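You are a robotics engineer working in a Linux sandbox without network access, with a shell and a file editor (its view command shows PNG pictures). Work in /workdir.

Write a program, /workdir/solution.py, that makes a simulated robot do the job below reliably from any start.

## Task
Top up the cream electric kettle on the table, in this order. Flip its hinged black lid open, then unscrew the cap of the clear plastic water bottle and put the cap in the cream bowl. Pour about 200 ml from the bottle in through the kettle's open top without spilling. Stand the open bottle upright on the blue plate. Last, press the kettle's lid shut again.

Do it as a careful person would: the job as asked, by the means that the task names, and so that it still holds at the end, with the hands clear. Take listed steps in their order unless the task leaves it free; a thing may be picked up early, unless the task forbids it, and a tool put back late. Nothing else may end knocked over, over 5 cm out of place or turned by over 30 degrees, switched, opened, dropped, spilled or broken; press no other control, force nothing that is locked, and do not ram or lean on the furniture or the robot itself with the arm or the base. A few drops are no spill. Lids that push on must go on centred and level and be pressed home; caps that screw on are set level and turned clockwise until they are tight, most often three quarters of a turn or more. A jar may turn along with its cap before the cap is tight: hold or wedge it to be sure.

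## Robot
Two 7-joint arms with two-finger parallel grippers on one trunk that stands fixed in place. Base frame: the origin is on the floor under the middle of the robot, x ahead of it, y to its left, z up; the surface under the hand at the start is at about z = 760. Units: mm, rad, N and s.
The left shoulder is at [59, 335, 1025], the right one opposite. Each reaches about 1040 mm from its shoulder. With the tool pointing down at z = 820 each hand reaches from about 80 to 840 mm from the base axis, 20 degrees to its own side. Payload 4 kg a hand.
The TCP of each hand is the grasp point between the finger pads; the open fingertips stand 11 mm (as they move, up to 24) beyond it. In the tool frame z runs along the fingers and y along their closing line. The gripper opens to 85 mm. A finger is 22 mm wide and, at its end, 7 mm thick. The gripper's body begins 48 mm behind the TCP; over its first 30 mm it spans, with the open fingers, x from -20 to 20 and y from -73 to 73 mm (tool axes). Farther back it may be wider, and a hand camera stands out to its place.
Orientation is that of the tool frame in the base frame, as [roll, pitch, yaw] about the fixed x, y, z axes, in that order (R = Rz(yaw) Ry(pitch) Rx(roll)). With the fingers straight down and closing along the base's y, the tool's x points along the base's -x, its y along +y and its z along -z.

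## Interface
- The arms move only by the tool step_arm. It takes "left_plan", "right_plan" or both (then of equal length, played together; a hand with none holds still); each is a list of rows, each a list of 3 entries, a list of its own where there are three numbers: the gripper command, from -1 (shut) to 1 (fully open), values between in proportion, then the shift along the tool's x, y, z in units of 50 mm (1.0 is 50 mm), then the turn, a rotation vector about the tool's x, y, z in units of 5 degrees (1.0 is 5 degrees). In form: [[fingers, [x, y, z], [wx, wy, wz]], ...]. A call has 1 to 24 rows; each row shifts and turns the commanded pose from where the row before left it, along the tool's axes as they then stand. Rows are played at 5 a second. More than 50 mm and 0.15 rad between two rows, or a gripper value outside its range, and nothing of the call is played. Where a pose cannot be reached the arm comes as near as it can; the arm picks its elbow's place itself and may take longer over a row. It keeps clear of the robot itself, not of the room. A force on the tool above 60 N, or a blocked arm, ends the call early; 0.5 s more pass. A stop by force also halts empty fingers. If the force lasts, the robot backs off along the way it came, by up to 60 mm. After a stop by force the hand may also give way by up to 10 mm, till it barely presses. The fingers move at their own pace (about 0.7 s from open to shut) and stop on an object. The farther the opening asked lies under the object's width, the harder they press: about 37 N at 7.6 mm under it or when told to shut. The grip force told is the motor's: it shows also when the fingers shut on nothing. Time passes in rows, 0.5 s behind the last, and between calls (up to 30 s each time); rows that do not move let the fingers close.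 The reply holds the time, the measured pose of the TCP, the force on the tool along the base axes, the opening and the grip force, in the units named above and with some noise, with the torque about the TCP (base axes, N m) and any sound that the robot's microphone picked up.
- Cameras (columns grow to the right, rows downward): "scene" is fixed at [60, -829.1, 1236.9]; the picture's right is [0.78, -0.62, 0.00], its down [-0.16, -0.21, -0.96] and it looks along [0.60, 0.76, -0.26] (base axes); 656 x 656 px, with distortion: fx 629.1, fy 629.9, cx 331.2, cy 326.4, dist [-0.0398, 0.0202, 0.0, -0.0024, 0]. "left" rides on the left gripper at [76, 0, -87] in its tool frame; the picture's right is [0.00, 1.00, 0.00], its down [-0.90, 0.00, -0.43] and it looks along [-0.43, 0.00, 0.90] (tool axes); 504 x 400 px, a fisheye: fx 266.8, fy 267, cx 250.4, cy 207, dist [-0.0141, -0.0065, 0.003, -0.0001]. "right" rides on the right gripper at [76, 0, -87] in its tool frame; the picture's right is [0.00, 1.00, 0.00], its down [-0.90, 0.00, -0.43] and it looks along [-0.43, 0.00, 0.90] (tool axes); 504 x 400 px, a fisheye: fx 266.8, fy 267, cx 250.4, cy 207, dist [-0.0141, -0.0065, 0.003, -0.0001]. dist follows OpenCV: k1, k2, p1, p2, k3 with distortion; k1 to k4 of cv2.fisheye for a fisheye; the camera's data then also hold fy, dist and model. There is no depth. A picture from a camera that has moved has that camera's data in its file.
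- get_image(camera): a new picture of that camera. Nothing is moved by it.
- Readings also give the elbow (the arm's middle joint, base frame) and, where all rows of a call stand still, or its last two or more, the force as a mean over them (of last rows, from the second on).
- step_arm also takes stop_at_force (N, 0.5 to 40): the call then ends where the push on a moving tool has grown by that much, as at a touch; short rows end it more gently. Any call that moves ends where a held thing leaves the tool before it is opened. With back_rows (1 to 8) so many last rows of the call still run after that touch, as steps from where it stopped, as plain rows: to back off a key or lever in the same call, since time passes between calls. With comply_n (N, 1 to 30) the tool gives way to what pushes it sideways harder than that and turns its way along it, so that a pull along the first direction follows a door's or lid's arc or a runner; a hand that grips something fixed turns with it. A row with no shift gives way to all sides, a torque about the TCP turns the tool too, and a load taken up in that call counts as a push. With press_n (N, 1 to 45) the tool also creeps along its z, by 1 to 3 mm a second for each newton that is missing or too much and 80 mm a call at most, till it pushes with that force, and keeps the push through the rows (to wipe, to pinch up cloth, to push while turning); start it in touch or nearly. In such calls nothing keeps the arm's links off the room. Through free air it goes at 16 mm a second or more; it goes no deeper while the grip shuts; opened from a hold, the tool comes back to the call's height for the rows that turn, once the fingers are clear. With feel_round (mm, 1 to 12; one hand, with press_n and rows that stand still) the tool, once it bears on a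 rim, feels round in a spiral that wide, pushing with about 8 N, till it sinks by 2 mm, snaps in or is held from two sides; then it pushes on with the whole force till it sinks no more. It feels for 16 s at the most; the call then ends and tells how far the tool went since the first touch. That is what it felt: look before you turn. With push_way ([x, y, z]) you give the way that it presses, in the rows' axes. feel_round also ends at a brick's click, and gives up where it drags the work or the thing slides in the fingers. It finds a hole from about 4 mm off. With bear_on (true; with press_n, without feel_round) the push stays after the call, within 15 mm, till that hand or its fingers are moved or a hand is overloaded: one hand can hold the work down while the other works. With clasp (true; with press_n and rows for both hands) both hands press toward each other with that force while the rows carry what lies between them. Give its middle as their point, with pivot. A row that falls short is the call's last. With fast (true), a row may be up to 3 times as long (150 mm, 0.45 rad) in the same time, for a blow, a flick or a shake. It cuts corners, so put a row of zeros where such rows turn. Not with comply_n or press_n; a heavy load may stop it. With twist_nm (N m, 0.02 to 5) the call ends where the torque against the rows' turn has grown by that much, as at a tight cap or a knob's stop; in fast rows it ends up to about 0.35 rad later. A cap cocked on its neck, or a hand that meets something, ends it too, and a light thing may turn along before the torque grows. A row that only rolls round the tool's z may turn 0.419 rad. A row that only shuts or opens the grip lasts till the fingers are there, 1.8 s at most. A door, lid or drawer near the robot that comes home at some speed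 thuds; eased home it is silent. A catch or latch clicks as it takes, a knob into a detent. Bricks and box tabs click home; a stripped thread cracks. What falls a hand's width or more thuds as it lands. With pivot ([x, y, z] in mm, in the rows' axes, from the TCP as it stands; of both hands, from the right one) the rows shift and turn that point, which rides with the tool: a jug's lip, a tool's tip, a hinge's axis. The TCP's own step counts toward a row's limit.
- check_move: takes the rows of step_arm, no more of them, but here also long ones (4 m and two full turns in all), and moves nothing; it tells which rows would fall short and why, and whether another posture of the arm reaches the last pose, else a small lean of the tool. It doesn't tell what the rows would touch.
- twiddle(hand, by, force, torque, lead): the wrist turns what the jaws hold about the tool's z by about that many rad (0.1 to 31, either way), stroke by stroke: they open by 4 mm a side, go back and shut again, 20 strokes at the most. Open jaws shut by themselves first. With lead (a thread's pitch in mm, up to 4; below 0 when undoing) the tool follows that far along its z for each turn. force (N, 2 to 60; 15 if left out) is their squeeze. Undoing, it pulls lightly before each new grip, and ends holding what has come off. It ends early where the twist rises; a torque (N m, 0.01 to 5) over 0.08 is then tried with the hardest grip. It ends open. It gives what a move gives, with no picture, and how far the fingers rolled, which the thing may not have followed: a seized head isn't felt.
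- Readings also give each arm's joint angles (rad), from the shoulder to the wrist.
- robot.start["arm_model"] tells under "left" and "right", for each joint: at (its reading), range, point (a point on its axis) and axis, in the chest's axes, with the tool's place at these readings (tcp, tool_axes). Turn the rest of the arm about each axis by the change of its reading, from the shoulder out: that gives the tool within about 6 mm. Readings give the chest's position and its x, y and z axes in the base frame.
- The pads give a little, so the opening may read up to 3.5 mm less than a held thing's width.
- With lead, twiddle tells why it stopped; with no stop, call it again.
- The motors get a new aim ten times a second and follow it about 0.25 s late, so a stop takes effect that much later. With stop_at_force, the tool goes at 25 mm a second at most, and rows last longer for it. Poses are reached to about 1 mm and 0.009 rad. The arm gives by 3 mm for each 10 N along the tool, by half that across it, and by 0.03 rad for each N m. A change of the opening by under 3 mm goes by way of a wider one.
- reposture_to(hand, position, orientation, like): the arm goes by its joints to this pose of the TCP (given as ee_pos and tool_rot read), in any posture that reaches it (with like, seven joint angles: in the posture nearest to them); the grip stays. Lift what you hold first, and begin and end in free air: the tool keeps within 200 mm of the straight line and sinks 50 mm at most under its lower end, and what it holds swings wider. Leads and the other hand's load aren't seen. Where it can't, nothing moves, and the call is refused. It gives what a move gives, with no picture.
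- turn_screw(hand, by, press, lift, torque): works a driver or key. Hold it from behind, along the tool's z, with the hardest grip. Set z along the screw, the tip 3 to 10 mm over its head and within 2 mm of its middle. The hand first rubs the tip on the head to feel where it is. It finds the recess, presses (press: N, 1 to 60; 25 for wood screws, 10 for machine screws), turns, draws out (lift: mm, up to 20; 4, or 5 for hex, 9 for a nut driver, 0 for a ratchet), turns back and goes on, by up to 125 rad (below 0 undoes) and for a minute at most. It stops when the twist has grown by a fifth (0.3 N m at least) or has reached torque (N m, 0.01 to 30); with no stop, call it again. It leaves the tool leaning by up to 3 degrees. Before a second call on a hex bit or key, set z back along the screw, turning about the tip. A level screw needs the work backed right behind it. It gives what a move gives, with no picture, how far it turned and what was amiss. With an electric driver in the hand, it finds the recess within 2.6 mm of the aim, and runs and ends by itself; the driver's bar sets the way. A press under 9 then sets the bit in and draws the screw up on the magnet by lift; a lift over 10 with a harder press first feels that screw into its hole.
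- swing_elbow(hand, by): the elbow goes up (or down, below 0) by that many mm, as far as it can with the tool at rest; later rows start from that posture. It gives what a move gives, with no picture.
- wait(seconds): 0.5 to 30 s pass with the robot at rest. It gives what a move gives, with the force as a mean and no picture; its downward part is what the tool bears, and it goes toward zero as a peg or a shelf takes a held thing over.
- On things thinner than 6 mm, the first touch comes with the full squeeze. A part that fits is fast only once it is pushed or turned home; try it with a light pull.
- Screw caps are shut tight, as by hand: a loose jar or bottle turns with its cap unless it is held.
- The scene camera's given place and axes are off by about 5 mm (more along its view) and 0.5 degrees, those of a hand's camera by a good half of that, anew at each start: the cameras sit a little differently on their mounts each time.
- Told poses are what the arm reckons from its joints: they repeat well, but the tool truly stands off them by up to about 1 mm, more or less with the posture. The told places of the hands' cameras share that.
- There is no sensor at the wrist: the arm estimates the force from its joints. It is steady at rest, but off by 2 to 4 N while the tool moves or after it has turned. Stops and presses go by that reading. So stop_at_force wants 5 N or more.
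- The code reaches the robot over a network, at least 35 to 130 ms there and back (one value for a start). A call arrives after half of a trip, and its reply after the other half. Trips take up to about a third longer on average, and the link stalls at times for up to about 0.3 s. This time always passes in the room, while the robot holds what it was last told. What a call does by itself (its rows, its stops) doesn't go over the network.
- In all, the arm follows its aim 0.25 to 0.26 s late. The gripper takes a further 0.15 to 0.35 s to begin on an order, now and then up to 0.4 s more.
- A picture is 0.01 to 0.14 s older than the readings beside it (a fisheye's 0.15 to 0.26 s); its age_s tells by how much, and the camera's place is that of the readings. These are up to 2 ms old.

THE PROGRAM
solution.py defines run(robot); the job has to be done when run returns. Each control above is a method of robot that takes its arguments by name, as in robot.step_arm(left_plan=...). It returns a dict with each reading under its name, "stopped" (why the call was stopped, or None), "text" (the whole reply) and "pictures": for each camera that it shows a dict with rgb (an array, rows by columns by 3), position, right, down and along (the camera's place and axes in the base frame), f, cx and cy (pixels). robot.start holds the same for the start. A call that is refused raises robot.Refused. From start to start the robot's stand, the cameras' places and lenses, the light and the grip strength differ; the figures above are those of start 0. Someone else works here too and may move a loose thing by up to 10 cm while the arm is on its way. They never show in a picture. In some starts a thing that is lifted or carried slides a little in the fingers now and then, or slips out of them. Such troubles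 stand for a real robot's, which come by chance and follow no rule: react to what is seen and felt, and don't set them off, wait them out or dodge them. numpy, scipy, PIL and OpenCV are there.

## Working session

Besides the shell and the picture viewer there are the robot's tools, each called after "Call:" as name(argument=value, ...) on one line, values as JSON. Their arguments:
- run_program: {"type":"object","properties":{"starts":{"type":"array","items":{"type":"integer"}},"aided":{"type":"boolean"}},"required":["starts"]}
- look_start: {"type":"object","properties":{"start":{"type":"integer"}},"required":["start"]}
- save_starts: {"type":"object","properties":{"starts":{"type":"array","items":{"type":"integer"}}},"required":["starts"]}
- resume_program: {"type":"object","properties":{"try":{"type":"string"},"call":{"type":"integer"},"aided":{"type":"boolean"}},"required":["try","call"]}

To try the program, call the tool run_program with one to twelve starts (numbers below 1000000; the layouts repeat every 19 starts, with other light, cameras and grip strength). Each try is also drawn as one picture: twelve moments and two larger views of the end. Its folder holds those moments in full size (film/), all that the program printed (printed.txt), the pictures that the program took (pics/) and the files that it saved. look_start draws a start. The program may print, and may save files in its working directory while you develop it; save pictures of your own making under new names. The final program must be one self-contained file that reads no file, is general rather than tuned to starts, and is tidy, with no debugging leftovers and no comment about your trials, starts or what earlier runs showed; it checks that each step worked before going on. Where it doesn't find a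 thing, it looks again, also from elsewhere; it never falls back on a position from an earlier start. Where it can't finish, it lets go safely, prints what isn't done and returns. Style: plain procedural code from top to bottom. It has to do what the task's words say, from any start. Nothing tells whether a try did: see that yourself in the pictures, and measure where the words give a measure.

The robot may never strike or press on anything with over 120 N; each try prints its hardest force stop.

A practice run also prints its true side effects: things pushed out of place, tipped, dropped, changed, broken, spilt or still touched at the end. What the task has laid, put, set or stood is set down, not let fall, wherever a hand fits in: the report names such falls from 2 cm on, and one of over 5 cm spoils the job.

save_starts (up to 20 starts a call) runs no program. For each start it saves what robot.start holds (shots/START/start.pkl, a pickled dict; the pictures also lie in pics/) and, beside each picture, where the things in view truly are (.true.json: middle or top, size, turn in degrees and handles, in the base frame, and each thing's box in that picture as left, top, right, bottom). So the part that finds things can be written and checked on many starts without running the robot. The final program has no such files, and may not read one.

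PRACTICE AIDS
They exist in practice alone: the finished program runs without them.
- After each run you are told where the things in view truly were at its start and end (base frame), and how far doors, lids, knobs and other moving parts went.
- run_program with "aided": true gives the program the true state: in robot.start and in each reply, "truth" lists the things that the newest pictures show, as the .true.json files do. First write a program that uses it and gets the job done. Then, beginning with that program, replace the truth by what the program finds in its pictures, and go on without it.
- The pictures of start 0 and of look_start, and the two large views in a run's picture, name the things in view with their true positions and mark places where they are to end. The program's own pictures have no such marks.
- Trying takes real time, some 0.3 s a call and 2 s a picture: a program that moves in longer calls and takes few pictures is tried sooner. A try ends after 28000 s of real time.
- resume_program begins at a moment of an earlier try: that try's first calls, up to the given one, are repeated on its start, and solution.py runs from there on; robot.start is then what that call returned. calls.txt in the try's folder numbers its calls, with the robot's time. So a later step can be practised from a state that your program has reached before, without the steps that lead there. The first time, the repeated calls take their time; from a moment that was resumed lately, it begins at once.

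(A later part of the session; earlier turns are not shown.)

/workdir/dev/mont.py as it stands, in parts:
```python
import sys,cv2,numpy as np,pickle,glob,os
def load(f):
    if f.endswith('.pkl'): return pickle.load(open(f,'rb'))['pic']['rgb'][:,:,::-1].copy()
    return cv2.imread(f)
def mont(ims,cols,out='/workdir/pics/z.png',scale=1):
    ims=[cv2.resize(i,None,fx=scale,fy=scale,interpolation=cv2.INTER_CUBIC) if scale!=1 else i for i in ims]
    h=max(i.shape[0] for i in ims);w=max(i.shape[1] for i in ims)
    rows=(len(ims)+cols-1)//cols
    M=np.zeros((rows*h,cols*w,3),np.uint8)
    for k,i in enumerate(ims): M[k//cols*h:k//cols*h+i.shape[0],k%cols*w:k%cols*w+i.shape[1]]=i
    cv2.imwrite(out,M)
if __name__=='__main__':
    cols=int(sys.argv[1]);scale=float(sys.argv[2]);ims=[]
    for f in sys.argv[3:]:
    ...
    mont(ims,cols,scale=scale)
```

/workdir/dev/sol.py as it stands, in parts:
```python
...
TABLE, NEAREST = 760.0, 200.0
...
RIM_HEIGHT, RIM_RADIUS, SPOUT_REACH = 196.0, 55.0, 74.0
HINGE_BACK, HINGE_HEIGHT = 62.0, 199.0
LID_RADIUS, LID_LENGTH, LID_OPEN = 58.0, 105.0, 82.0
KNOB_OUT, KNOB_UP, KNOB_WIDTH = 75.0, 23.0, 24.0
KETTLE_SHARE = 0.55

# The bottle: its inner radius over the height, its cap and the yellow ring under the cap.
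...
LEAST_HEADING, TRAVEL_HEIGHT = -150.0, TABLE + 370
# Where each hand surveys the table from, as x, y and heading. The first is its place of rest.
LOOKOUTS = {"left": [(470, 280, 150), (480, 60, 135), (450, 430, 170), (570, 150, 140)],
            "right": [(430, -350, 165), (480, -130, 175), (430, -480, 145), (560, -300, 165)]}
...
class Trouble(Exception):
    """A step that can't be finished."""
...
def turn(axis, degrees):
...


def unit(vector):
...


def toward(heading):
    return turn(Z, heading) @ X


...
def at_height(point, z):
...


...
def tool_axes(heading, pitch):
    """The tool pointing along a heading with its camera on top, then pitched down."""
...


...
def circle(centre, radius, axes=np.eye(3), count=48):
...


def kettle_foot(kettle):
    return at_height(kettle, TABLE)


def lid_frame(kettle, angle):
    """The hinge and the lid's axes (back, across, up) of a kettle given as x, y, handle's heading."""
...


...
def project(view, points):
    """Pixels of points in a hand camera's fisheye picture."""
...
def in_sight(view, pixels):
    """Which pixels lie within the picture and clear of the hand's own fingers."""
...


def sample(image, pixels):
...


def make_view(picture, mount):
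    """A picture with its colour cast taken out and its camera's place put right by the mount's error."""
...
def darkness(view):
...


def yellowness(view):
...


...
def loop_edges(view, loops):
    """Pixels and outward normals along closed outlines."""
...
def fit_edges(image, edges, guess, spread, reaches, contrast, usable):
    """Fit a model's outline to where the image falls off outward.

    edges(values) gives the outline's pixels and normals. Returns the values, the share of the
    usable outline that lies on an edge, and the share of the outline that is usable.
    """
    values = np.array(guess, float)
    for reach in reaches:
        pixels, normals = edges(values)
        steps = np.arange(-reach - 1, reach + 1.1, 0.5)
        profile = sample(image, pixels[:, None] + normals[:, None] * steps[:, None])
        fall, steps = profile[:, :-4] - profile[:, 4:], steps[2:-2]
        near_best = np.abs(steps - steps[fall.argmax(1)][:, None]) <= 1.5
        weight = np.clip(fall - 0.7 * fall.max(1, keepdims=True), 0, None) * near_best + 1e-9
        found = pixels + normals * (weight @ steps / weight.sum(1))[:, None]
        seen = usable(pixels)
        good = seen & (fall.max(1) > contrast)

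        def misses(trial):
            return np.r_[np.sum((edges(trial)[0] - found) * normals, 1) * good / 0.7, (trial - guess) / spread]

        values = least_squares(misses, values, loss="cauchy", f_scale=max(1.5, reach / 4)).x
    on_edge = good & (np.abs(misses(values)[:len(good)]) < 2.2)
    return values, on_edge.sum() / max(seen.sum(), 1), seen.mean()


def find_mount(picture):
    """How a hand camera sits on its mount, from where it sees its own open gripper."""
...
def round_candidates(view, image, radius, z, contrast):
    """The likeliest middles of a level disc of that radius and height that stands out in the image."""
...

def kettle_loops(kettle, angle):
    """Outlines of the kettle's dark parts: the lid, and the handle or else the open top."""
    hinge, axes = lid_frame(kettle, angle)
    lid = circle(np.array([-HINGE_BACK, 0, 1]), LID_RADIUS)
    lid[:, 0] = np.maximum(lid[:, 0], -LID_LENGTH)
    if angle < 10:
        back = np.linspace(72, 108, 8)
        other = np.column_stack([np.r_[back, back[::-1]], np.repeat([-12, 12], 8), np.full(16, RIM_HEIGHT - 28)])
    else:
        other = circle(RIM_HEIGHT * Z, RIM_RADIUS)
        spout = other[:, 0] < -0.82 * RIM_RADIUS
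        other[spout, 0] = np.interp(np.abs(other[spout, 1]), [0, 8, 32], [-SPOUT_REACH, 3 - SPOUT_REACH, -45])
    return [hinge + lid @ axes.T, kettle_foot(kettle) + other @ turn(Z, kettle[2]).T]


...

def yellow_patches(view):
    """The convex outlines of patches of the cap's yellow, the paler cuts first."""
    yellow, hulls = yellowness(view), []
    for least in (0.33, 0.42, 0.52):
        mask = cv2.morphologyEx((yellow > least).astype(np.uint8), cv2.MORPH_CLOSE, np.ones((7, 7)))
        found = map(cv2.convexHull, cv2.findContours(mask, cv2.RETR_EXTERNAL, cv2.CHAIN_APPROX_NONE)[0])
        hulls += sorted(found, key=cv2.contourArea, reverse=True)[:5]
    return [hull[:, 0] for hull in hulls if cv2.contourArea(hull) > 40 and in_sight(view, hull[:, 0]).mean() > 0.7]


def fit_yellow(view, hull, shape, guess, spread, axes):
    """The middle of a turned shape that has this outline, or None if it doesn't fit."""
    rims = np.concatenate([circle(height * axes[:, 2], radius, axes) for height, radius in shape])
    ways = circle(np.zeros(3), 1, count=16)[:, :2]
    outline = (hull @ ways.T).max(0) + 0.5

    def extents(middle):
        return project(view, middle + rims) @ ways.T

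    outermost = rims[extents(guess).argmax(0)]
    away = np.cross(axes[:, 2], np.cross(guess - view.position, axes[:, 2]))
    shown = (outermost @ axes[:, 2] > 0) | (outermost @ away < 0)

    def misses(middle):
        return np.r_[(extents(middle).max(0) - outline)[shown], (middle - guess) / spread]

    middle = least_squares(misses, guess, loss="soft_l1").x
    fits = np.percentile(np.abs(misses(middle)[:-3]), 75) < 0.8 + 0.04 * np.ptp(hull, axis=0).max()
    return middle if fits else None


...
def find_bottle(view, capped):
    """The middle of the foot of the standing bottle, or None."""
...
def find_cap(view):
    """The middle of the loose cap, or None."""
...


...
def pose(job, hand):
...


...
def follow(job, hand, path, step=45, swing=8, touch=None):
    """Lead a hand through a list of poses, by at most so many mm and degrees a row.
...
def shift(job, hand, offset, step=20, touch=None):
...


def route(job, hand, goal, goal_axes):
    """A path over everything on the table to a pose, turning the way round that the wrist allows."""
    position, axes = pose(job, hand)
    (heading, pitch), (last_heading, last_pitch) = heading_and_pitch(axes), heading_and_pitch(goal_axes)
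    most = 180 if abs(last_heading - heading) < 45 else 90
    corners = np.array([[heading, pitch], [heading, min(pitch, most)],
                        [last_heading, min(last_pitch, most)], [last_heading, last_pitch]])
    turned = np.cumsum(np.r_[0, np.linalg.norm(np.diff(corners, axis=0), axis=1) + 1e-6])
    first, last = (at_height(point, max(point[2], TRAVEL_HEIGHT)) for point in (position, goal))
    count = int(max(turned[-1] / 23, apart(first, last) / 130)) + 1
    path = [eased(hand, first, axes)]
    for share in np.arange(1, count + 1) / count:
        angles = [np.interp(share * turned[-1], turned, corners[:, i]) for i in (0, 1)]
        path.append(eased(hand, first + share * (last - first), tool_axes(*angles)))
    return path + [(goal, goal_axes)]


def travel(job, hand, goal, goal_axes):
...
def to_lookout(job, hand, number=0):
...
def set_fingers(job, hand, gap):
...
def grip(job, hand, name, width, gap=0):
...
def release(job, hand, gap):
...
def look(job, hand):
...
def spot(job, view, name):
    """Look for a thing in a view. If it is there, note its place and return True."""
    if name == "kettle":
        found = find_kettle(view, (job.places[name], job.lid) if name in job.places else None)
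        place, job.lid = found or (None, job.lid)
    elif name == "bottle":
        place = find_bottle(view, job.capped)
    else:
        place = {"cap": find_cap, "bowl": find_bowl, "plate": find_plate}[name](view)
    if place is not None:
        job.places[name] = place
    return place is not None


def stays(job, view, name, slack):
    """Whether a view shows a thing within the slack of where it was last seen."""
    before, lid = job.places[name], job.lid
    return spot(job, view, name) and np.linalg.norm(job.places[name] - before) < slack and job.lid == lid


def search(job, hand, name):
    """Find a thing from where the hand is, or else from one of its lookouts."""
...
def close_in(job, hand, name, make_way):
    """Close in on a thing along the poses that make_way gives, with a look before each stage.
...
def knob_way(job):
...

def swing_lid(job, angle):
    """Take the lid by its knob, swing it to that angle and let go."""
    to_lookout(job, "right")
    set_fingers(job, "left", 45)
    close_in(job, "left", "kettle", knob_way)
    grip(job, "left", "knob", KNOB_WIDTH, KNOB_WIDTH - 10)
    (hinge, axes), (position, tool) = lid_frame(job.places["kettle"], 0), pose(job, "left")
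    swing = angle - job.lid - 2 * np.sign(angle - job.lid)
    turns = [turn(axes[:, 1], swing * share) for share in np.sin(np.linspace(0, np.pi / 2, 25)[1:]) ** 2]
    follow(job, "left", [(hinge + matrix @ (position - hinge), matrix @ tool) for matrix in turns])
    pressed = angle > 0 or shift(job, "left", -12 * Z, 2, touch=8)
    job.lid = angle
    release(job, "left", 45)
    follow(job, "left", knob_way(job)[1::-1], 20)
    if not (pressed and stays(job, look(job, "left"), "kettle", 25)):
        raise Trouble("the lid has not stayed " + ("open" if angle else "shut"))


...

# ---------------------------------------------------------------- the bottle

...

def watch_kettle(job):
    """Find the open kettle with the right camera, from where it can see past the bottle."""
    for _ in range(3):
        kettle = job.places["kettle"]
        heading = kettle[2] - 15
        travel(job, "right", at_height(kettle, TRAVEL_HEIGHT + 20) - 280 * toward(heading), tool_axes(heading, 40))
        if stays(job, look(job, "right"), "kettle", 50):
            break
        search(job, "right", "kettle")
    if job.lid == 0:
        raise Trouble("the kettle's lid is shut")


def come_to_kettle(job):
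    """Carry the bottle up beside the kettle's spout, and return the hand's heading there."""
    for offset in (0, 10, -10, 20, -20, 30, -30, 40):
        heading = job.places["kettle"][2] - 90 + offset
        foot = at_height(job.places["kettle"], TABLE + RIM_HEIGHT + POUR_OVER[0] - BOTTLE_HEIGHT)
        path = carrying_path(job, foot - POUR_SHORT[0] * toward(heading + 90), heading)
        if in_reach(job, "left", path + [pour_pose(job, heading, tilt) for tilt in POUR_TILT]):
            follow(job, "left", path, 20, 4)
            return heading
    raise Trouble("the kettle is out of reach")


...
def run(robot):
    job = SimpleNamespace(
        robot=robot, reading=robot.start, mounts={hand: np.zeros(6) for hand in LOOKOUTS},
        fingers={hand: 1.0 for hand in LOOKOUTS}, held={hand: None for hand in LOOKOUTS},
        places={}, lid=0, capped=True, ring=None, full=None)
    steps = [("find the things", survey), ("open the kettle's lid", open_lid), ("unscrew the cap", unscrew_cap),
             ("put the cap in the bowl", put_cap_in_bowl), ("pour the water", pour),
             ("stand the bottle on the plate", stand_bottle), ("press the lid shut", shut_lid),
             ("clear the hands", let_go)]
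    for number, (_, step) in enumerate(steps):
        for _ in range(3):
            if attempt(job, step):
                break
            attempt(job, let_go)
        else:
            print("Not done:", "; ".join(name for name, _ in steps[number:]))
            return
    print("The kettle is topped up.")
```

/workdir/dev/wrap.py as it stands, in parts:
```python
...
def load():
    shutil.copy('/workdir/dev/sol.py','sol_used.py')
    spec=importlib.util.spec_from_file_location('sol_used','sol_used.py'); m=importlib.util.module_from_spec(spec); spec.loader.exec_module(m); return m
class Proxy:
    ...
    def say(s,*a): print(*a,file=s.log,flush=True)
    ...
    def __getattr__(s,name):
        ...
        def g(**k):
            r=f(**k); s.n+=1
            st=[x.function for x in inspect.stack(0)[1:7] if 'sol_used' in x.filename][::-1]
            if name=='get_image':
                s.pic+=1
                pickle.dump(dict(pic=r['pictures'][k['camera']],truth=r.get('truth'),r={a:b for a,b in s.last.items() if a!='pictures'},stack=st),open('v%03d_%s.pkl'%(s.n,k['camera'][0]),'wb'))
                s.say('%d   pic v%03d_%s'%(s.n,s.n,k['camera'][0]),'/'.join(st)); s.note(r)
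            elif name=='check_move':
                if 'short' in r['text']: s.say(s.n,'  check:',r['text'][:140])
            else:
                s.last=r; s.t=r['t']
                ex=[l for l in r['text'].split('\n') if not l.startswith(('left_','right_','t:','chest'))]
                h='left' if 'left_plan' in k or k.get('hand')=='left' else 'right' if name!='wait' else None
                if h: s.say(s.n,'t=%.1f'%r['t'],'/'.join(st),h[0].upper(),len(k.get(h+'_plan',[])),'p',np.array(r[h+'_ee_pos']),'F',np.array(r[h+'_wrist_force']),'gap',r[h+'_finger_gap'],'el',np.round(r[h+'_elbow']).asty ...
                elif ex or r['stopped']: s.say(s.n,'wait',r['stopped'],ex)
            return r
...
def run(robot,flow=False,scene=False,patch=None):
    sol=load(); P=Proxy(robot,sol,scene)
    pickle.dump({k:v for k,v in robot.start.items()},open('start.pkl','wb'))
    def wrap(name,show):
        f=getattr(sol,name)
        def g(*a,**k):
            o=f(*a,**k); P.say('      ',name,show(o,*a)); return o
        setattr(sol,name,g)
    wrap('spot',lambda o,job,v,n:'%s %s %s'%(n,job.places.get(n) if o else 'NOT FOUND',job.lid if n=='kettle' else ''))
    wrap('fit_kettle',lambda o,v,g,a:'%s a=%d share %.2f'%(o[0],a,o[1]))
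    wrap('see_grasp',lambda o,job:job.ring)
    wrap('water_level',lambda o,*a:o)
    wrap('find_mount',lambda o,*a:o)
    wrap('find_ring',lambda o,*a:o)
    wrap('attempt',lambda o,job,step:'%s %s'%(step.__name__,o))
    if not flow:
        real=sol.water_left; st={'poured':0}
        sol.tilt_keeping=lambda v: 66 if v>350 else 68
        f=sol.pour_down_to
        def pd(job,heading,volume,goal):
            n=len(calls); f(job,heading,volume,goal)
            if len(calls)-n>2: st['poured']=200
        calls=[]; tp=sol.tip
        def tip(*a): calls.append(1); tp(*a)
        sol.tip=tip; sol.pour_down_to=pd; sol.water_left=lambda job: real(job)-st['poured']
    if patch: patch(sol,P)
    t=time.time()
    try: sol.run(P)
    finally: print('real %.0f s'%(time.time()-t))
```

```bash
cd /workdir; python3 - <<'E'
s=open('dev/sol.py').read()
a=s.index('def kettle_loops'); b=s.index('def yellow_patches')
s=s[:a]+'''def kettle_loops(view, kettle, angle):
    """Outlines of the kettle's dark parts: the lid, and the handle or else the open top."""
    hinge, axes = lid_frame(kettle, angle)
    lid = circle(np.array([-HINGE_BACK, 0, 1]), LID_RADIUS)
    lid[:, 0] = np.maximum(lid[:, 0], -LID_LENGTH)
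    if angle == 0:
        spine = at_height(kettle, TABLE) + np.outer(HANDLE_BACK, toward(kettle[2])) + np.outer(HANDLE_HEIGHT, Z)
        across = HANDLE_RADIUS * unit(np.cross(np.gradient(spine, axis=0), spine - view.position))
        other = np.concatenate([spine + across, (spine - across)[::-1]])
    else:
        top = circle(RIM_HEIGHT * Z, RIM_RADIUS)
        spout = top[:, 0] < -0.82 * RIM_RADIUS
        top[spout, 0] = np.interp(np.abs(top[spout, 1]), [0, 8, 32], [-SPOUT_REACH, 3 - SPOUT_REACH, -45])
        other = at_height(kettle, TABLE) + top @ turn(Z, kettle[2]).T
    return [hinge + lid @ axes.T, other]


def fit_kettle(view, guess, angle, parts=2):
    """How well the outline of a kettle near the guess fits with its lid at that angle; the kettle; the angle."""
    kettle, share, seen = fit_edges(
        darkness(view), lambda trial: loop_edges(view, kettle_loops(view, trial, angle)[:parts]),
        guess, np.array([10, 10, 8 if parts > 1 else 0.3]), (9, 5, 2), 0.1, lambda pixels: in_sight(view, pixels))
    return share if seen > 0.55 else 0, kettle, angle


def find_kettle(view, last):
    """The kettle, as x, y and the heading of its handle, and its lid's angle; or None.

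    From above it is sought all over the table. From the side only the open lid of the last known kettle is.
    """
    dark = darkness(view)

    def standing_out(kettle, angle):
        pixels, normals = loop_edges(view, kettle_loops(view, kettle, angle))
        fall = sample(dark, pixels - 4 * normals) - sample(dark, pixels + 4 * normals)
        return np.sum(np.clip(fall, -0.2, 0.6) * in_sight(view, pixels))

    if view.position[2] < TABLE + RIM_HEIGHT + 100:
        fits = [] if last is None else [fit_kettle(view, last, LID_OPEN, 1)]
    else:
        fits = [] if last is None else [fit_kettle(view, last, angle) for angle in (0, LID_OPEN)]
        if not any(fit[0] > 0.75 for fit in fits):
            for middle in round_candidates(view, dark, RIM_RADIUS + 1, TABLE + RIM_HEIGHT + 2, 0.5):
                guesses = [at_height(middle, heading) for heading in range(-90, 270, 4)]
                fits += [fit_kettle(view, max(guesses, key=lambda guess: standing_out(guess, angle)), angle)
                         for angle in (0, LID_OPEN)]
    best = max(fits, key=lambda fit: fit[0], default=[0])
    return best[1:] if best[0] > 0.55 else None


'''+s[b:]
s=s.replace("KETTLE_SHARE = 0.55\n","""HANDLE_RADIUS = 11.0
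HANDLE_BACK = [74, 82, 90, 98, 105, 111, 116, 120, 122, 123, 123, 124]
HANDLE_HEIGHT = [178, 178, 178, 177, 175, 170, 164, 155, 144, 132, 120, 108]
""")
s=s.replace('''def kettle_foot(kettle):
    return at_height(kettle, TABLE)


''','')
s=s.replace('''        found = find_kettle(view, (job.places[name], job.lid) if name in job.places else None)
        place, job.lid = found or (None, job.lid)
''','''        place, job.lid = find_kettle(view, job.places.get(name)) or (None, job.lid)
''')
a=s.index('def yellow_patches'); b=s.index('def fit_yellow')
s=s[:a]+'''def yellow_patches(view):
    """The convex outlines of patches of the cap's yellow, as cut out at several strengths of colour."""
    yellow, hulls = yellowness(view), []
    for least in (0.33, 0.42, 0.52, 0.2, 0.12):
        mask = cv2.morphologyEx((yellow > least).astype(np.uint8), cv2.MORPH_CLOSE, np.ones((7, 7)))
        for contour in cv2.findContours(mask, cv2.RETR_EXTERNAL, cv2.CHAIN_APPROX_NONE)[0]:
            hull, (left, top, width, height) = cv2.convexHull(contour), cv2.boundingRect(contour)
            if cv2.contourArea(hull) > 40 and yellow[top:top + height, left:left + width].max() > 0.33:
                hulls.append(hull[:, 0])
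    return [hull for hull in hulls if in_sight(view, hull).mean() > 0.7]


'''+s[b:]
s=s.replace('''    most = 180 if abs(last_heading - heading) < 45 else 90
    corners = np.array([[heading, pitch], [heading, min(pitch, most)],
                        [last_heading, min(last_pitch, most)], [last_heading, last_pitch]])
''','''    hanging = [[heading, 90], [last_heading, 90]] if abs(last_heading - heading) > 45 else []
    corners = np.array([[heading, pitch], *hanging, [last_heading, last_pitch]])
''')
s=s.replace('[(470, 280, 150), (480, 60, 135), (450, 430, 170), (570, 150, 140)]','[(540, 230, 150), (500, 60, 135), (450, 380, 165), (590, 130, 140)]')
open('dev/sol.py','w').write(s)
w=open('dev/wrap.py').read()
w=w.replace("l.startswith(('left_','right_','t:','chest'))","l.startswith(('left_','right_','t:','chest','left joints','right joints','stopped'))")
w=w.replace("lambda o,v,g,a:'%s a=%d share %.2f'%(o[0],a,o[1])","lambda o,*a:'%s a=%d share %.2f'%(o[1],o[2],o[0])")
w=w.replace("if 'sol_used' in x.filename][::-1]","if 'sol_used' in x.filename and x.function not in('run','attempt','follow','look','travel')][:3][::-1]").replace("inspect.stack(0)[1:7]","inspect.stack(0)[1:]")
w=w.replace("'q',np.array(r[h+'_joint angles']),r['stopped'] or '',ex or '')","'q',np.array(r[h+'_joint angles'])[[3,5,6]],(r['stopped'] or '')[:90],str(ex)[:200] if ex else '')")
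open('dev/wrap.py','w').write(w)
E
cat > dev/t1.py <<'E'
import sys,time; sys.path.insert(0,'/workdir/dev')
from sol import *; import pickle,sol,glob
np.set_printoptions(precision=1,suppress=True,linewidth=200)
def L(f): return pickle.load(open(f,'rb'))
s=L('shots/0/start.pkl'); M={h:find_mount(s['pictures'][h]) for h in('left','right')}
f0=sol.fit_kettle; log=[]
def fk(*a):
    o=f0(*a); log.append('%d:%.2f'%(o[2],o[0])); return o
sol.fit_kettle=fk
for f in sorted(glob.glob('runs/003_start0/l_*.pkl')+glob.glob('runs/006_start0/r_[tu]*.pkl')+['runs/009_start0/v%s.pkl'%n for n in('006_l','068_l','078_l','081_l','084_l','004_r')]):
    d=L(f); h='left' if '/l_' in f or '_l.' in f else 'right'; v=make_view(d['pic'],M[h]); t=time.time(); log.clear()
    print(f[5:],find_kettle(v,None),find_kettle(v,np.array([620,130,90.])),log,'open bottle',find_bottle(v,False),'cap',find_cap(v),'%.1fs'%(time.time()-t))
E
python3 dev/t1.py
```

```text
003_start0/l_k110.pkl (array([620. , 131. ,  89.8]), 0) (array([620. , 131. ,  89.8]), 0) ['0:0.79', '82:0.41', '0:0.26', '82:0.25', '0:0.28', '82:0.21', '0:0.79', '82:0.28'] open bottle None cap None 1.4s
003_start0/l_k14.pkl (array([620.1, 131.4,  89.8]), 0) (array([620.1, 131.4,  90.2]), 0) ['0:0.74', '82:0.00', '0:0.81', '82:0.28'] open bottle None cap None 0.7s
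003_start0/l_k50.pkl None None ['0:0.55', '82:0.22', '0:0.54', '82:0.21', '0:0.55', '82:0.22'] open bottle None cap None 1.5s
003_start0/l_kg.pkl (array([620.5, 130.8,  90.2]), 0) (array([620.5, 130.8,  90.2]), 0) ['0:0.77', '82:0.00', '0:0.67', '82:0.29', '0:0.77', '82:0.00'] open bottle None cap None 1.3s
003_start0/l_open.pkl None None ['82:0.37'] open bottle None cap None 0.1s
003_start0/l_open2.pkl None None ['82:0.50'] open bottle None cap None 0.1s
003_start0/l_over.pkl (array([619.2, 129.8,  88.8]), 0) (array([619.2, 129.8,  88.7]), 0) ['0:0.83', '82:0.43', '0:0.28', '82:0.35', '0:0.28', '82:0.23', '0:0.83', '82:0.39'] open bottle [ 593.5 -129.9  761.7] cap None 1.7s
006_start0/r_t0.pkl (array([620.9, 127.8,  90.4]), 82.0) (array([621. , 128.2,  90.4]), 82.0) ['0:0.57', '82:0.78', '0:0.47', '82:0.46', '0:0.51', '82:0.40', '0:0.44', '82:0.78'] open bottle None cap None 1.1s
006_start0/r_t60.pkl None None ['0:0.40', '82:0.29', '0:0.51', '82:0.54', '0:0.26', '82:0.44', '0:0.51', '82:0.47', '0:0.40', '82:0.29', '0:0.51', '82:0.54', '0:0.26', '82:0.44'] open bottle None cap None 2.7s
006_start0/r_t86.pkl None None ['0:0.38', '82:0.39', '0:0.43', '82:0.34', '0:0.36', '82:0.46', '0:0.39', '82:0.46', '0:0.38', '82:0.39', '0:0.43', '82:0.34', '0:0.36', '82:0.46'] open bottle None cap None 2.2s
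006_start0/r_u0.pkl (array([620.2, 126.7,  90.4]), 82.0) (array([620.2, 126.7,  90.4]), 82.0) ['0:0.74', '82:0.75', '0:0.47', '82:0.46', '0:0.42', '82:0.34', '0:0.53', '82:0.73', '0:0.74', '82:0.75', '0:0.47', '82:0.46', '0:0.42', '82:0.34'] open bottle None cap None 2.1s
006_start0/r_up.pkl None None ['0:0.21', '82:0.21', '0:0.00', '82:0.00', '0:0.21', '82:0.21'] open bottle [ 587.6 -120.3  760. ] cap None 1.0s
009_start0/v004_r.pkl None None ['0:0.32', '82:0.45', '0:0.00', '82:0.00', '0:0.39', '82:0.22', '0:0.00', '82:0.00', '0:0.32', '82:0.45', '0:0.00', '82:0.00', '0:0.39', '82:0.22'] open bottle [ 597.2 -112.5  758.7] cap None 2.0s
009_start0/v006_l.pkl (array([616. , 131.6,  88.2]), 0) (array([616. , 131.6,  88.2]), 0) ['0:0.88', '82:0.73', '0:0.88', '82:0.62'] open bottle None cap None 0.5s
009_start0/v068_l.pkl None None ['0:0.00', '82:0.00'] open bottle [ 589.9 -118.7  759.7] cap [ 491.6 -309.   770.1] 0.5s
009_start0/v078_l.pkl (array([617.1, 129.9,  88. ]), 0) (array([617.1, 129.9,  88. ]), 0) ['0:0.79', '82:0.41', '0:0.35', '82:0.25', '0:0.25', '82:0.22', '0:0.79', '82:0.35'] open bottle [ 587.8 -119.1  758.3] cap [ 486.5 -308.7  770.1] 1.2s
009_start0/v081_l.pkl (array([615.4, 134.1, 131.7]), 82.0) (array([616.1, 130.8,  88.2]), 0) ['0:0.67', '82:0.77', '0:0.85', '82:0.00'] open bottle None cap None 0.6s
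009_start0/v084_l.pkl (array([618.1, 130.4,  88.9]), 0) (array([618.1, 130.4,  88.9]), 0) ['0:0.81', '82:0.36', '0:0.31', '82:0.19', '0:0.81', '82:0.32'] open bottle [ 587.9 -118.5  758.3] cap [ 486.2 -311.4  769.9] 1.0s
```

```bash
cd /workdir; python3 - <<'E'
s=open('dev/sol.py').read()
a=s.index('def fit_kettle'); b=s.index('def yellow_patches')
s=s[:a]+'''def fit_kettle(view, guess, angle, parts=2):
    """How well the outline of a kettle near the guess fits with its lid at that angle, and the kettle."""
    nearness = max(1, 300 / np.linalg.norm(at_height(guess, TABLE + RIM_HEIGHT) - view.position))
    kettle, share, seen = fit_edges(
        darkness(view), lambda trial: loop_edges(view, kettle_loops(view, trial, angle)[:parts]), guess,
        np.array([10, 10, 8 if parts > 1 else 0.3]), nearness * np.array([9, 5, 2]), 0.15,
        lambda pixels: in_sight(view, pixels))
    return share if seen > 0.55 else 0, kettle


def find_kettle(view, last, angle):
    """The kettle with its lid at that angle, as x, y and the heading of its handle; or None.

    From above it is sought all over the table. From the side only the open lid of the last known kettle is.
    """
    dark, from_above = darkness(view), view.position[2] > TABLE + RIM_HEIGHT + 100

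    def standing_out(kettle):
        pixels, normals = loop_edges(view, kettle_loops(view, kettle, angle))
        fall = sample(dark, pixels - 4 * normals) - sample(dark, pixels + 4 * normals)
        return np.sum(np.clip(fall, -0.2, 0.4) * in_sight(view, pixels))

    fits = [fit_kettle(view, last, angle, 1 + from_above)] if last is not None and (from_above or angle) else []
    if from_above and not any(share > 0.75 for share, _ in fits):
        for middle in round_candidates(view, dark, RIM_RADIUS + 1, TABLE + RIM_HEIGHT + 2, 0.5):
            for quarter in np.arange(-90, 270, 3).reshape(4, -1):
                guess = max((at_height(middle, heading) for heading in quarter), key=standing_out)
                fits.append(fit_kettle(view, guess, angle))
    share, kettle = max(fits, key=lambda fit: fit[0], default=(0, None))
    return kettle if share > 0.55 else None


'''+s[b:]
s=s.replace("on_edge = good & (np.abs(misses(values)[:len(good)]) < 2.2)","on_edge = good & (np.abs(misses(values)[:len(good)]) < 1.15 * reach)")
s=s.replace('''        place, job.lid = find_kettle(view, job.places.get(name)) or (None, job.lid)
''','''        place = find_kettle(view, job.places.get(name), job.lid)
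''')
s=s.replace('''    before, lid = job.places[name], job.lid
    return spot(job, view, name) and np.linalg.norm(job.places[name] - before) < slack and job.lid == lid
''','''    before = job.places[name]
    return spot(job, view, name) and np.linalg.norm(job.places[name] - before) < slack
''')
open('dev/sol.py','w').write(s)
w=open('dev/wrap.py').read()
w=w.replace("lambda o,*a:'%s a=%d share %.2f'%(o[1],o[2],o[0])","lambda o,*a:'%s share %.2f'%(o[1],o[0])")
w=w.replace("o=f(*a,**k); P.say('      ',name,show(o,*a)); return o","o=f(*a,**k)\n            if name!='fit_kettle' or o[0]>0.45: P.say('      ',name,show(o,*a))\n            return o")
open('dev/wrap.py','w').write(w)
E
cat > dev/t1.py <<'E'
import sys,time; sys.path.insert(0,'/workdir/dev')
from sol import *; import pickle,sol,glob
from mont import mont
np.set_printoptions(precision=1,suppress=True,linewidth=200)
def L(f): return pickle.load(open(f,'rb'))
s=L('shots/0/start.pkl'); M={h:find_mount(s['pictures'][h]) for h in('left','right')}
f0=sol.fit_kettle; log=[]
def fk(*a):
    o=f0(*a); log.append('%.2f'%o[0]); return o
sol.fit_kettle=fk; ims=[]
for f in sorted(glob.glob('runs/003_start0/l_*.pkl')+glob.glob('runs/006_start0/r_[tu]*.pkl')+['runs/009_start0/v%s.pkl'%n for n in('006_l','068_l','078_l','081_l','084_l','004_r')]):
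    d=L(f); h='left' if '/l_' in f or '_l.' in f else 'right'; v=make_view(d['pic'],M[h]); t=time.time(); log.clear()
    a=82 if 'open' in f or '006_s' in f else 0
    k=find_kettle(v,np.array([620,130,90.]),a); l=list(log); log.clear()
    print(f[5:],k,l,find_kettle(v,None,a),sorted(log)[::-1][:4],'%.1fs'%(time.time()-t))
    if 'open' in f or 'k50' in f or 'r_t0' in f:
        im=cv2.resize(d['pic']['rgb'][:,:,::-1].copy(),None,fx=1.5,fy=1.5)
        for q in project(v,np.concatenate(kettle_loops(v,np.array([620,130,90.]),a))): cv2.circle(im,tuple(((q+0.5)*1.5).astype(int)),1,(0,0,255),-1)
        ims.append(im)
mont(ims,2)
E
python3 dev/t1.py
```

```text
003_start0/l_k110.pkl [620.  131.   89.8] ['0.88'] [620.  131.   89.8] ['0.88', '0.60', '0.56', '0.46'] 1.5s
003_start0/l_k14.pkl [620.1 131.4  90.3] ['0.86'] [620.1 131.4  90.3] ['0.91', '0.68', '0.00', '0.00'] 0.6s
003_start0/l_k50.pkl [619.9 130.7  90.2] ['0.81'] [619.9 130.7  89.8] ['0.80', '0.61', '0.00', '0.00'] 0.6s
003_start0/l_kg.pkl [620.5 130.8  89.7] ['0.86'] [620.5 130.8  90.3] ['0.88', '0.57', '0.00', '0.00'] 0.7s
003_start0/l_open.pkl [620.4 132.   90. ] ['0.59'] None [] 0.1s
003_start0/l_open2.pkl [620.6 130.5  90. ] ['0.69'] None [] 0.1s
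003_start0/l_over.pkl [619.2 129.7  88.6] ['0.80'] [619.2 129.7  88.6] ['0.80', '0.80', '0.49', '0.46'] 1.8s
006_start0/r_t0.pkl [621.  128.1  90.4] ['0.78'] [620.9 127.8  90.5] ['0.78', '0.78', '0.55', '0.52'] 1.6s
006_start0/r_t60.pkl None ['0.38', '0.33', '0.43', '0.35', '0.39', '0.52', '0.45', '0.27', '0.42', '0.49', '0.45', '0.36', '0.33'] None ['0.52', '0.49', '0.45', '0.45'] 3.2s
006_start0/r_t86.pkl None ['0.48', '0.30', '0.24', '0.38', '0.39', '0.40', '0.34', '0.26', '0.36', '0.43', '0.41', '0.32', '0.41'] None ['0.43', '0.41', '0.41', '0.40'] 2.7s
006_start0/r_u0.pkl [619.8 126.2  90.3] ['0.73', '0.48', '0.75', '0.74', '0.49', '0.52', '0.57', '0.55', '0.47', '0.32', '0.35', '0.27', '0.31'] [619.8 126.2  90.3] ['0.75', '0.74', '0.57', '0.55'] 3.1s
006_start0/r_up.pkl None ['0.00', '0.17', '0.23', '0.23', '0.22'] None ['0.23', '0.23', '0.22', '0.17'] 1.1s
009_start0/v004_r.pkl None ['0.00', '0.28', '0.15', '0.12', '0.26', '0.47', '0.00', '0.00', '0.37', '0.32', '0.28', '0.29', '0.21'] None ['0.47', '0.37', '0.32', '0.29'] 3.6s
009_start0/v006_l.pkl [616.  131.7  88.3] ['0.88'] [616.  131.7  88.3] ['0.88', '0.86', '0.62', '0.58'] 0.8s
009_start0/v068_l.pkl None ['0.00'] None [] 0.4s
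009_start0/v078_l.pkl [617.1 129.9  88. ] ['0.78'] [617.1 129.9  88. ] ['0.78', '0.78', '0.57', '0.53'] 1.8s
009_start0/v081_l.pkl [616.1 130.9  88.3] ['0.81'] [616.  131.3  88.3] ['0.83', '0.67', '0.67', '0.54'] 0.7s
009_start0/v084_l.pkl [618.1 130.4  88.9] ['0.79'] [618.1 130.4  88.9] ['0.79', '0.79', '0.51', '0.50'] 1.2s
```

View /workdir/pics/z.png

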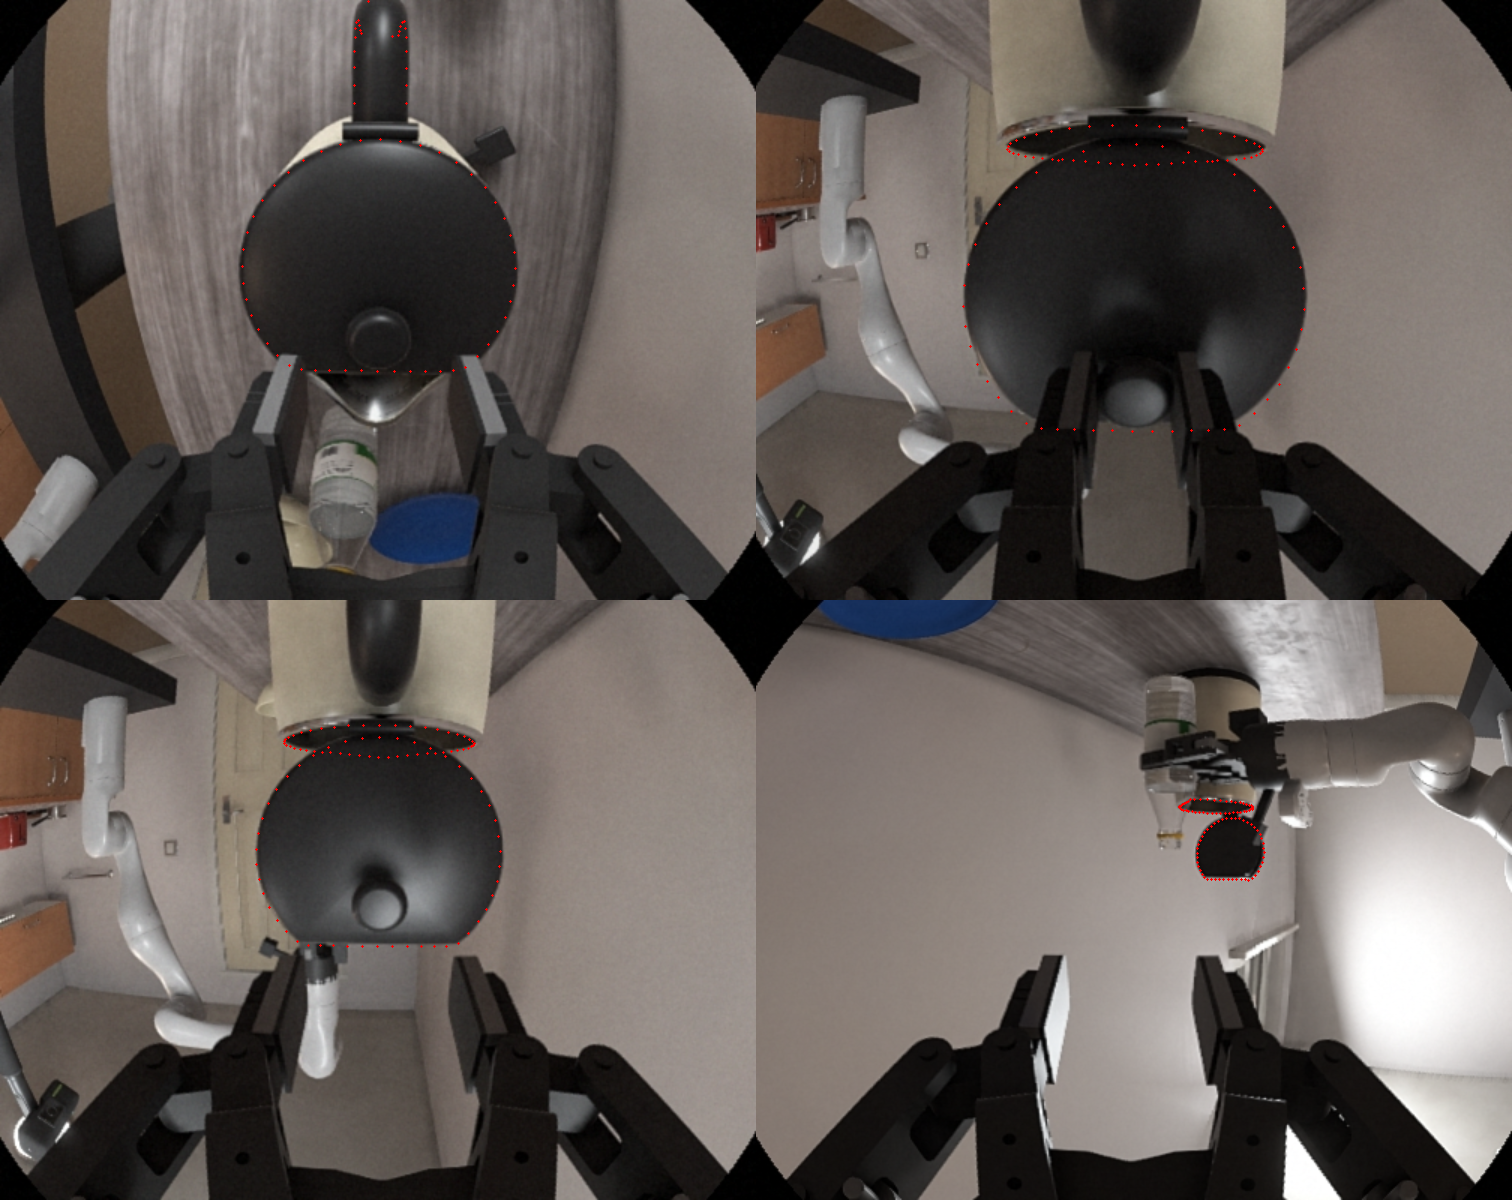

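```bash
cd /workdir; python3 - <<'E'
s=open('dev/sol.py').read()
s=s.replace('''    lid[:, 0] = np.maximum(lid[:, 0], -LID_LENGTH)
''','''    lid = lid[lid[:, 0] < -12]
    lid[:, 0] = np.maximum(lid[:, 0], -LID_LENGTH)
''')
a=s.index('def swing_lid'); b=s.index('# ---------------------------------------------------------------- the bottle')
s=s[:a]+'''def to_watch(job):
    """Bring the right camera to where it faces the kettle's spout and open lid, high over the bottle."""
    kettle = job.places["kettle"]
    heading = kettle[2] - 15
    travel(job, "right", at_height(kettle, TRAVEL_HEIGHT + 20) - 280 * toward(heading), tool_axes(heading, 40))


def swing_lid(job, angle):
    """Take the lid by its knob, swing it to that angle, let go and see that it stays."""
    if job.lid_in_doubt:
        to_watch(job)
        job.lid = 0 if find_kettle(look(job, "right"), job.places["kettle"], LID_OPEN) is None else LID_OPEN
    to_lookout(job, "right")
    if job.lid == angle:
        return
    set_fingers(job, "left", 45)
    close_in(job, "left", "kettle", knob_way)
    job.lid_in_doubt = True
    grip(job, "left", "knob", KNOB_WIDTH, KNOB_WIDTH - 10)
    (hinge, axes), (position, tool) = lid_frame(job.places["kettle"], 0), pose(job, "left")
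    swing = angle - job.lid - 2 * np.sign(angle - job.lid)
    turns = [turn(axes[:, 1], swing * share) for share in np.sin(np.linspace(0, np.pi / 2, 25)[1:]) ** 2]
    follow(job, "left", [(hinge + matrix @ (position - hinge), matrix @ tool) for matrix in turns])
    pressed = angle > 0 or shift(job, "left", -12 * Z, 2, touch=8)
    job.lid = angle
    release(job, "left", 45)
    follow(job, "left", knob_way(job)[1::-1], 20)
    if not (pressed and stays(job, look(job, "left"), "kettle", 25)):
        raise Trouble("the lid has not stayed " + ("open" if angle else "shut"))
    job.lid_in_doubt = False


def open_lid(job):
    swing_lid(job, LID_OPEN)


def shut_lid(job):
    swing_lid(job, 0)


'''+s[b:]
a=s.index('def watch_kettle'); b=s.index('def come_to_kettle')
s=s[:a]+'''def watch_kettle(job):
    for _ in range(3):
        to_watch(job)
        if stays(job, look(job, "right"), "kettle", 50):
            return
        search(job, "right", "kettle")
    raise Trouble("the open kettle can't be kept in sight")


'''+s[b:]
s=s.replace("lid=0, capped","lid=0, lid_in_doubt=False, capped")
open('dev/sol.py','w').write(s)
E
python3 dev/t1.py | cut -c1-100 | head -8
```

```text
003_start0/l_k110.pkl [619.9 130.6  89.8] ['0.86'] [619.9 130.6  89.8] ['0.86', '0.57', '0.54', '0.4
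003_start0/l_k14.pkl [620.1 131.4  82.2] ['0.00', '0.00', '0.61', '0.00', '0.00'] [620.1 131.4  82.2
003_start0/l_k50.pkl [620.1 130.4  90.2] ['0.78'] [619.9 130.5  89.9] ['0.80', '0.64', '0.64', '0.58
003_start0/l_kg.pkl [620.5 130.9  82. ] ['0.00', '0.00', '0.61', '0.00', '0.00'] [620.5 130.9  82. ]
003_start0/l_open.pkl None ['0.00'] None [] 0.1s
003_start0/l_open2.pkl [620.6 129.9  90. ] ['0.87'] None [] 0.1s
003_start0/l_over.pkl [619.3 129.2  88.7] ['0.82'] [619.3 129.2  88.7] ['0.82', '0.82', '0.43', '0.4
006_start0/r_t0.pkl [621.3 129.2  90.3] ['0.82'] [621.2 128.6  90.4] ['0.80', '0.80', '0.60', '0.54'
```

Call:
run_program(starts=[0,1], aided=true)

```text
start 0: the program ran to its end; ended at 236 s after 174 calls; force stops 1, the hardest at 68 N; side effects: spare water is still touched; picture: runs/010_start0/film.png
truly, at the start (base frame, mm): electric kettle lid middle [619.0, 134.0, 959.0], turned to -0.0 degrees (shut 0.0, open 82.0); water bottle middle [590.0, -120.0, 866.0], turned 90.0 degrees; electric kettle middle [620.0, 162.0, 858.0], turned 90.0 degrees; side plate middle [710.0, -330.0, 770.0], turned 90.0 degrees; lid middle [590.0, -120.0, 970.0], turned 90.0 degrees; cereal bowl middle [490.0, -300.0, 794.0], turned 90.0 degrees
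truly, at the end (base frame, mm): electric kettle lid middle [620.0, 184.0, 1016.0], turned to 82.0 degrees (shut 0.0, open 82.0); water bottle middle [705.0, -330.0, 883.0], turned 85.0 degrees; electric kettle middle [620.0, 162.0, 858.0], turned 90.0 degrees; side plate middle [710.0, -331.0, 770.0], turned 91.0 degrees; cereal bowl middle [490.0, -300.0, 794.0], turned 90.0 degrees; lid middle [490.0, -302.0, 774.0], turned -26.0 degrees
truly, parts that move: electric kettle lid turns from 0 (shut) to 82 (open) degrees: -0 at the start, -0 to 82 on the way, 82 at the end; electric kettle switch turns from 0 (shut) to 14 (open) degrees: -0 at the start, -0 to -0 on the way, 0 at the end
Trouble: the lid has not stayed open
Poured about 203 ml.
Trouble: the plate is nowhere to be seen
Trouble: the left hand did not get through: out of reach
Trouble: the left hand did not get through: out of reach
Trouble: the left hand did not get through: stopped in row 9 (left hand): the force on the tool passed its limit at 68 N (the readings are from after the stop); the commanded pose is now the measured one
Trouble: the plate is nowhere to be seen
Trouble: the place for the bottle is out of reach
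Not done: stand the bottle on the plate; press the lid shut; clear the hands
real 363 s

start 1: the program ran to its end; ended at 90 s after 53 calls; force stops 0; side effects: spare water is still touched; spare water/cap is still touched; picture: runs/010_start1/film.png
truly, at the start (base frame, mm): electric kettle lid middle [569.0, 183.0, 959.0], turned to -0.0 degrees (shut 0.0, open 82.0); water bottle middle [540.0, -70.0, 866.0], turned 90.0 degrees; electric kettle middle [570.0, 211.0, 858.0], turned 90.0 degrees; side plate middle [660.0, -280.0, 770.0], turned 90.0 degrees; lid middle [540.0, -70.0, 970.0], turned 90.0 degrees; cereal bowl middle [440.0, -250.0, 794.0], turned 90.0 degrees
truly, at the end (base frame, mm): electric kettle lid middle [570.0, 233.0, 1016.0], turned to 82.0 degrees (shut 0.0, open 82.0); water bottle middle [540.0, -70.0, 866.0], turned 90.0 degrees; electric kettle middle [570.0, 211.0, 858.0], turned 90.0 degrees; side plate middle [660.0, -280.0, 770.0], turned 90.0 degrees; lid middle [531.0, -80.0, 1113.0], turned 55.0 degrees; cereal bowl middle [440.0, -250.0, 794.0], turned 90.0 degrees
truly, parts that move: electric kettle lid turns from 0 (shut) to 82 (open) degrees: -0 at the start, -0 to 82 on the way, 82 at the end; electric kettle switch turns from 0 (shut) to 14 (open) degrees: -0 at the start, -0 to -0 on the way, 0 at the end
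Trouble: the right hand did not get through: out of reach
Trouble: there is no free spot on the table
Trouble: the right hand did not get through: out of reach
Trouble: there is no free spot on the table
Trouble: the right hand did not get through: out of reach
Trouble: there is no free spot on the table
Not done: put the cap in the bowl; pour the water; stand the bottle on the plate; press the lid shut; clear the hands
real 111 s
```

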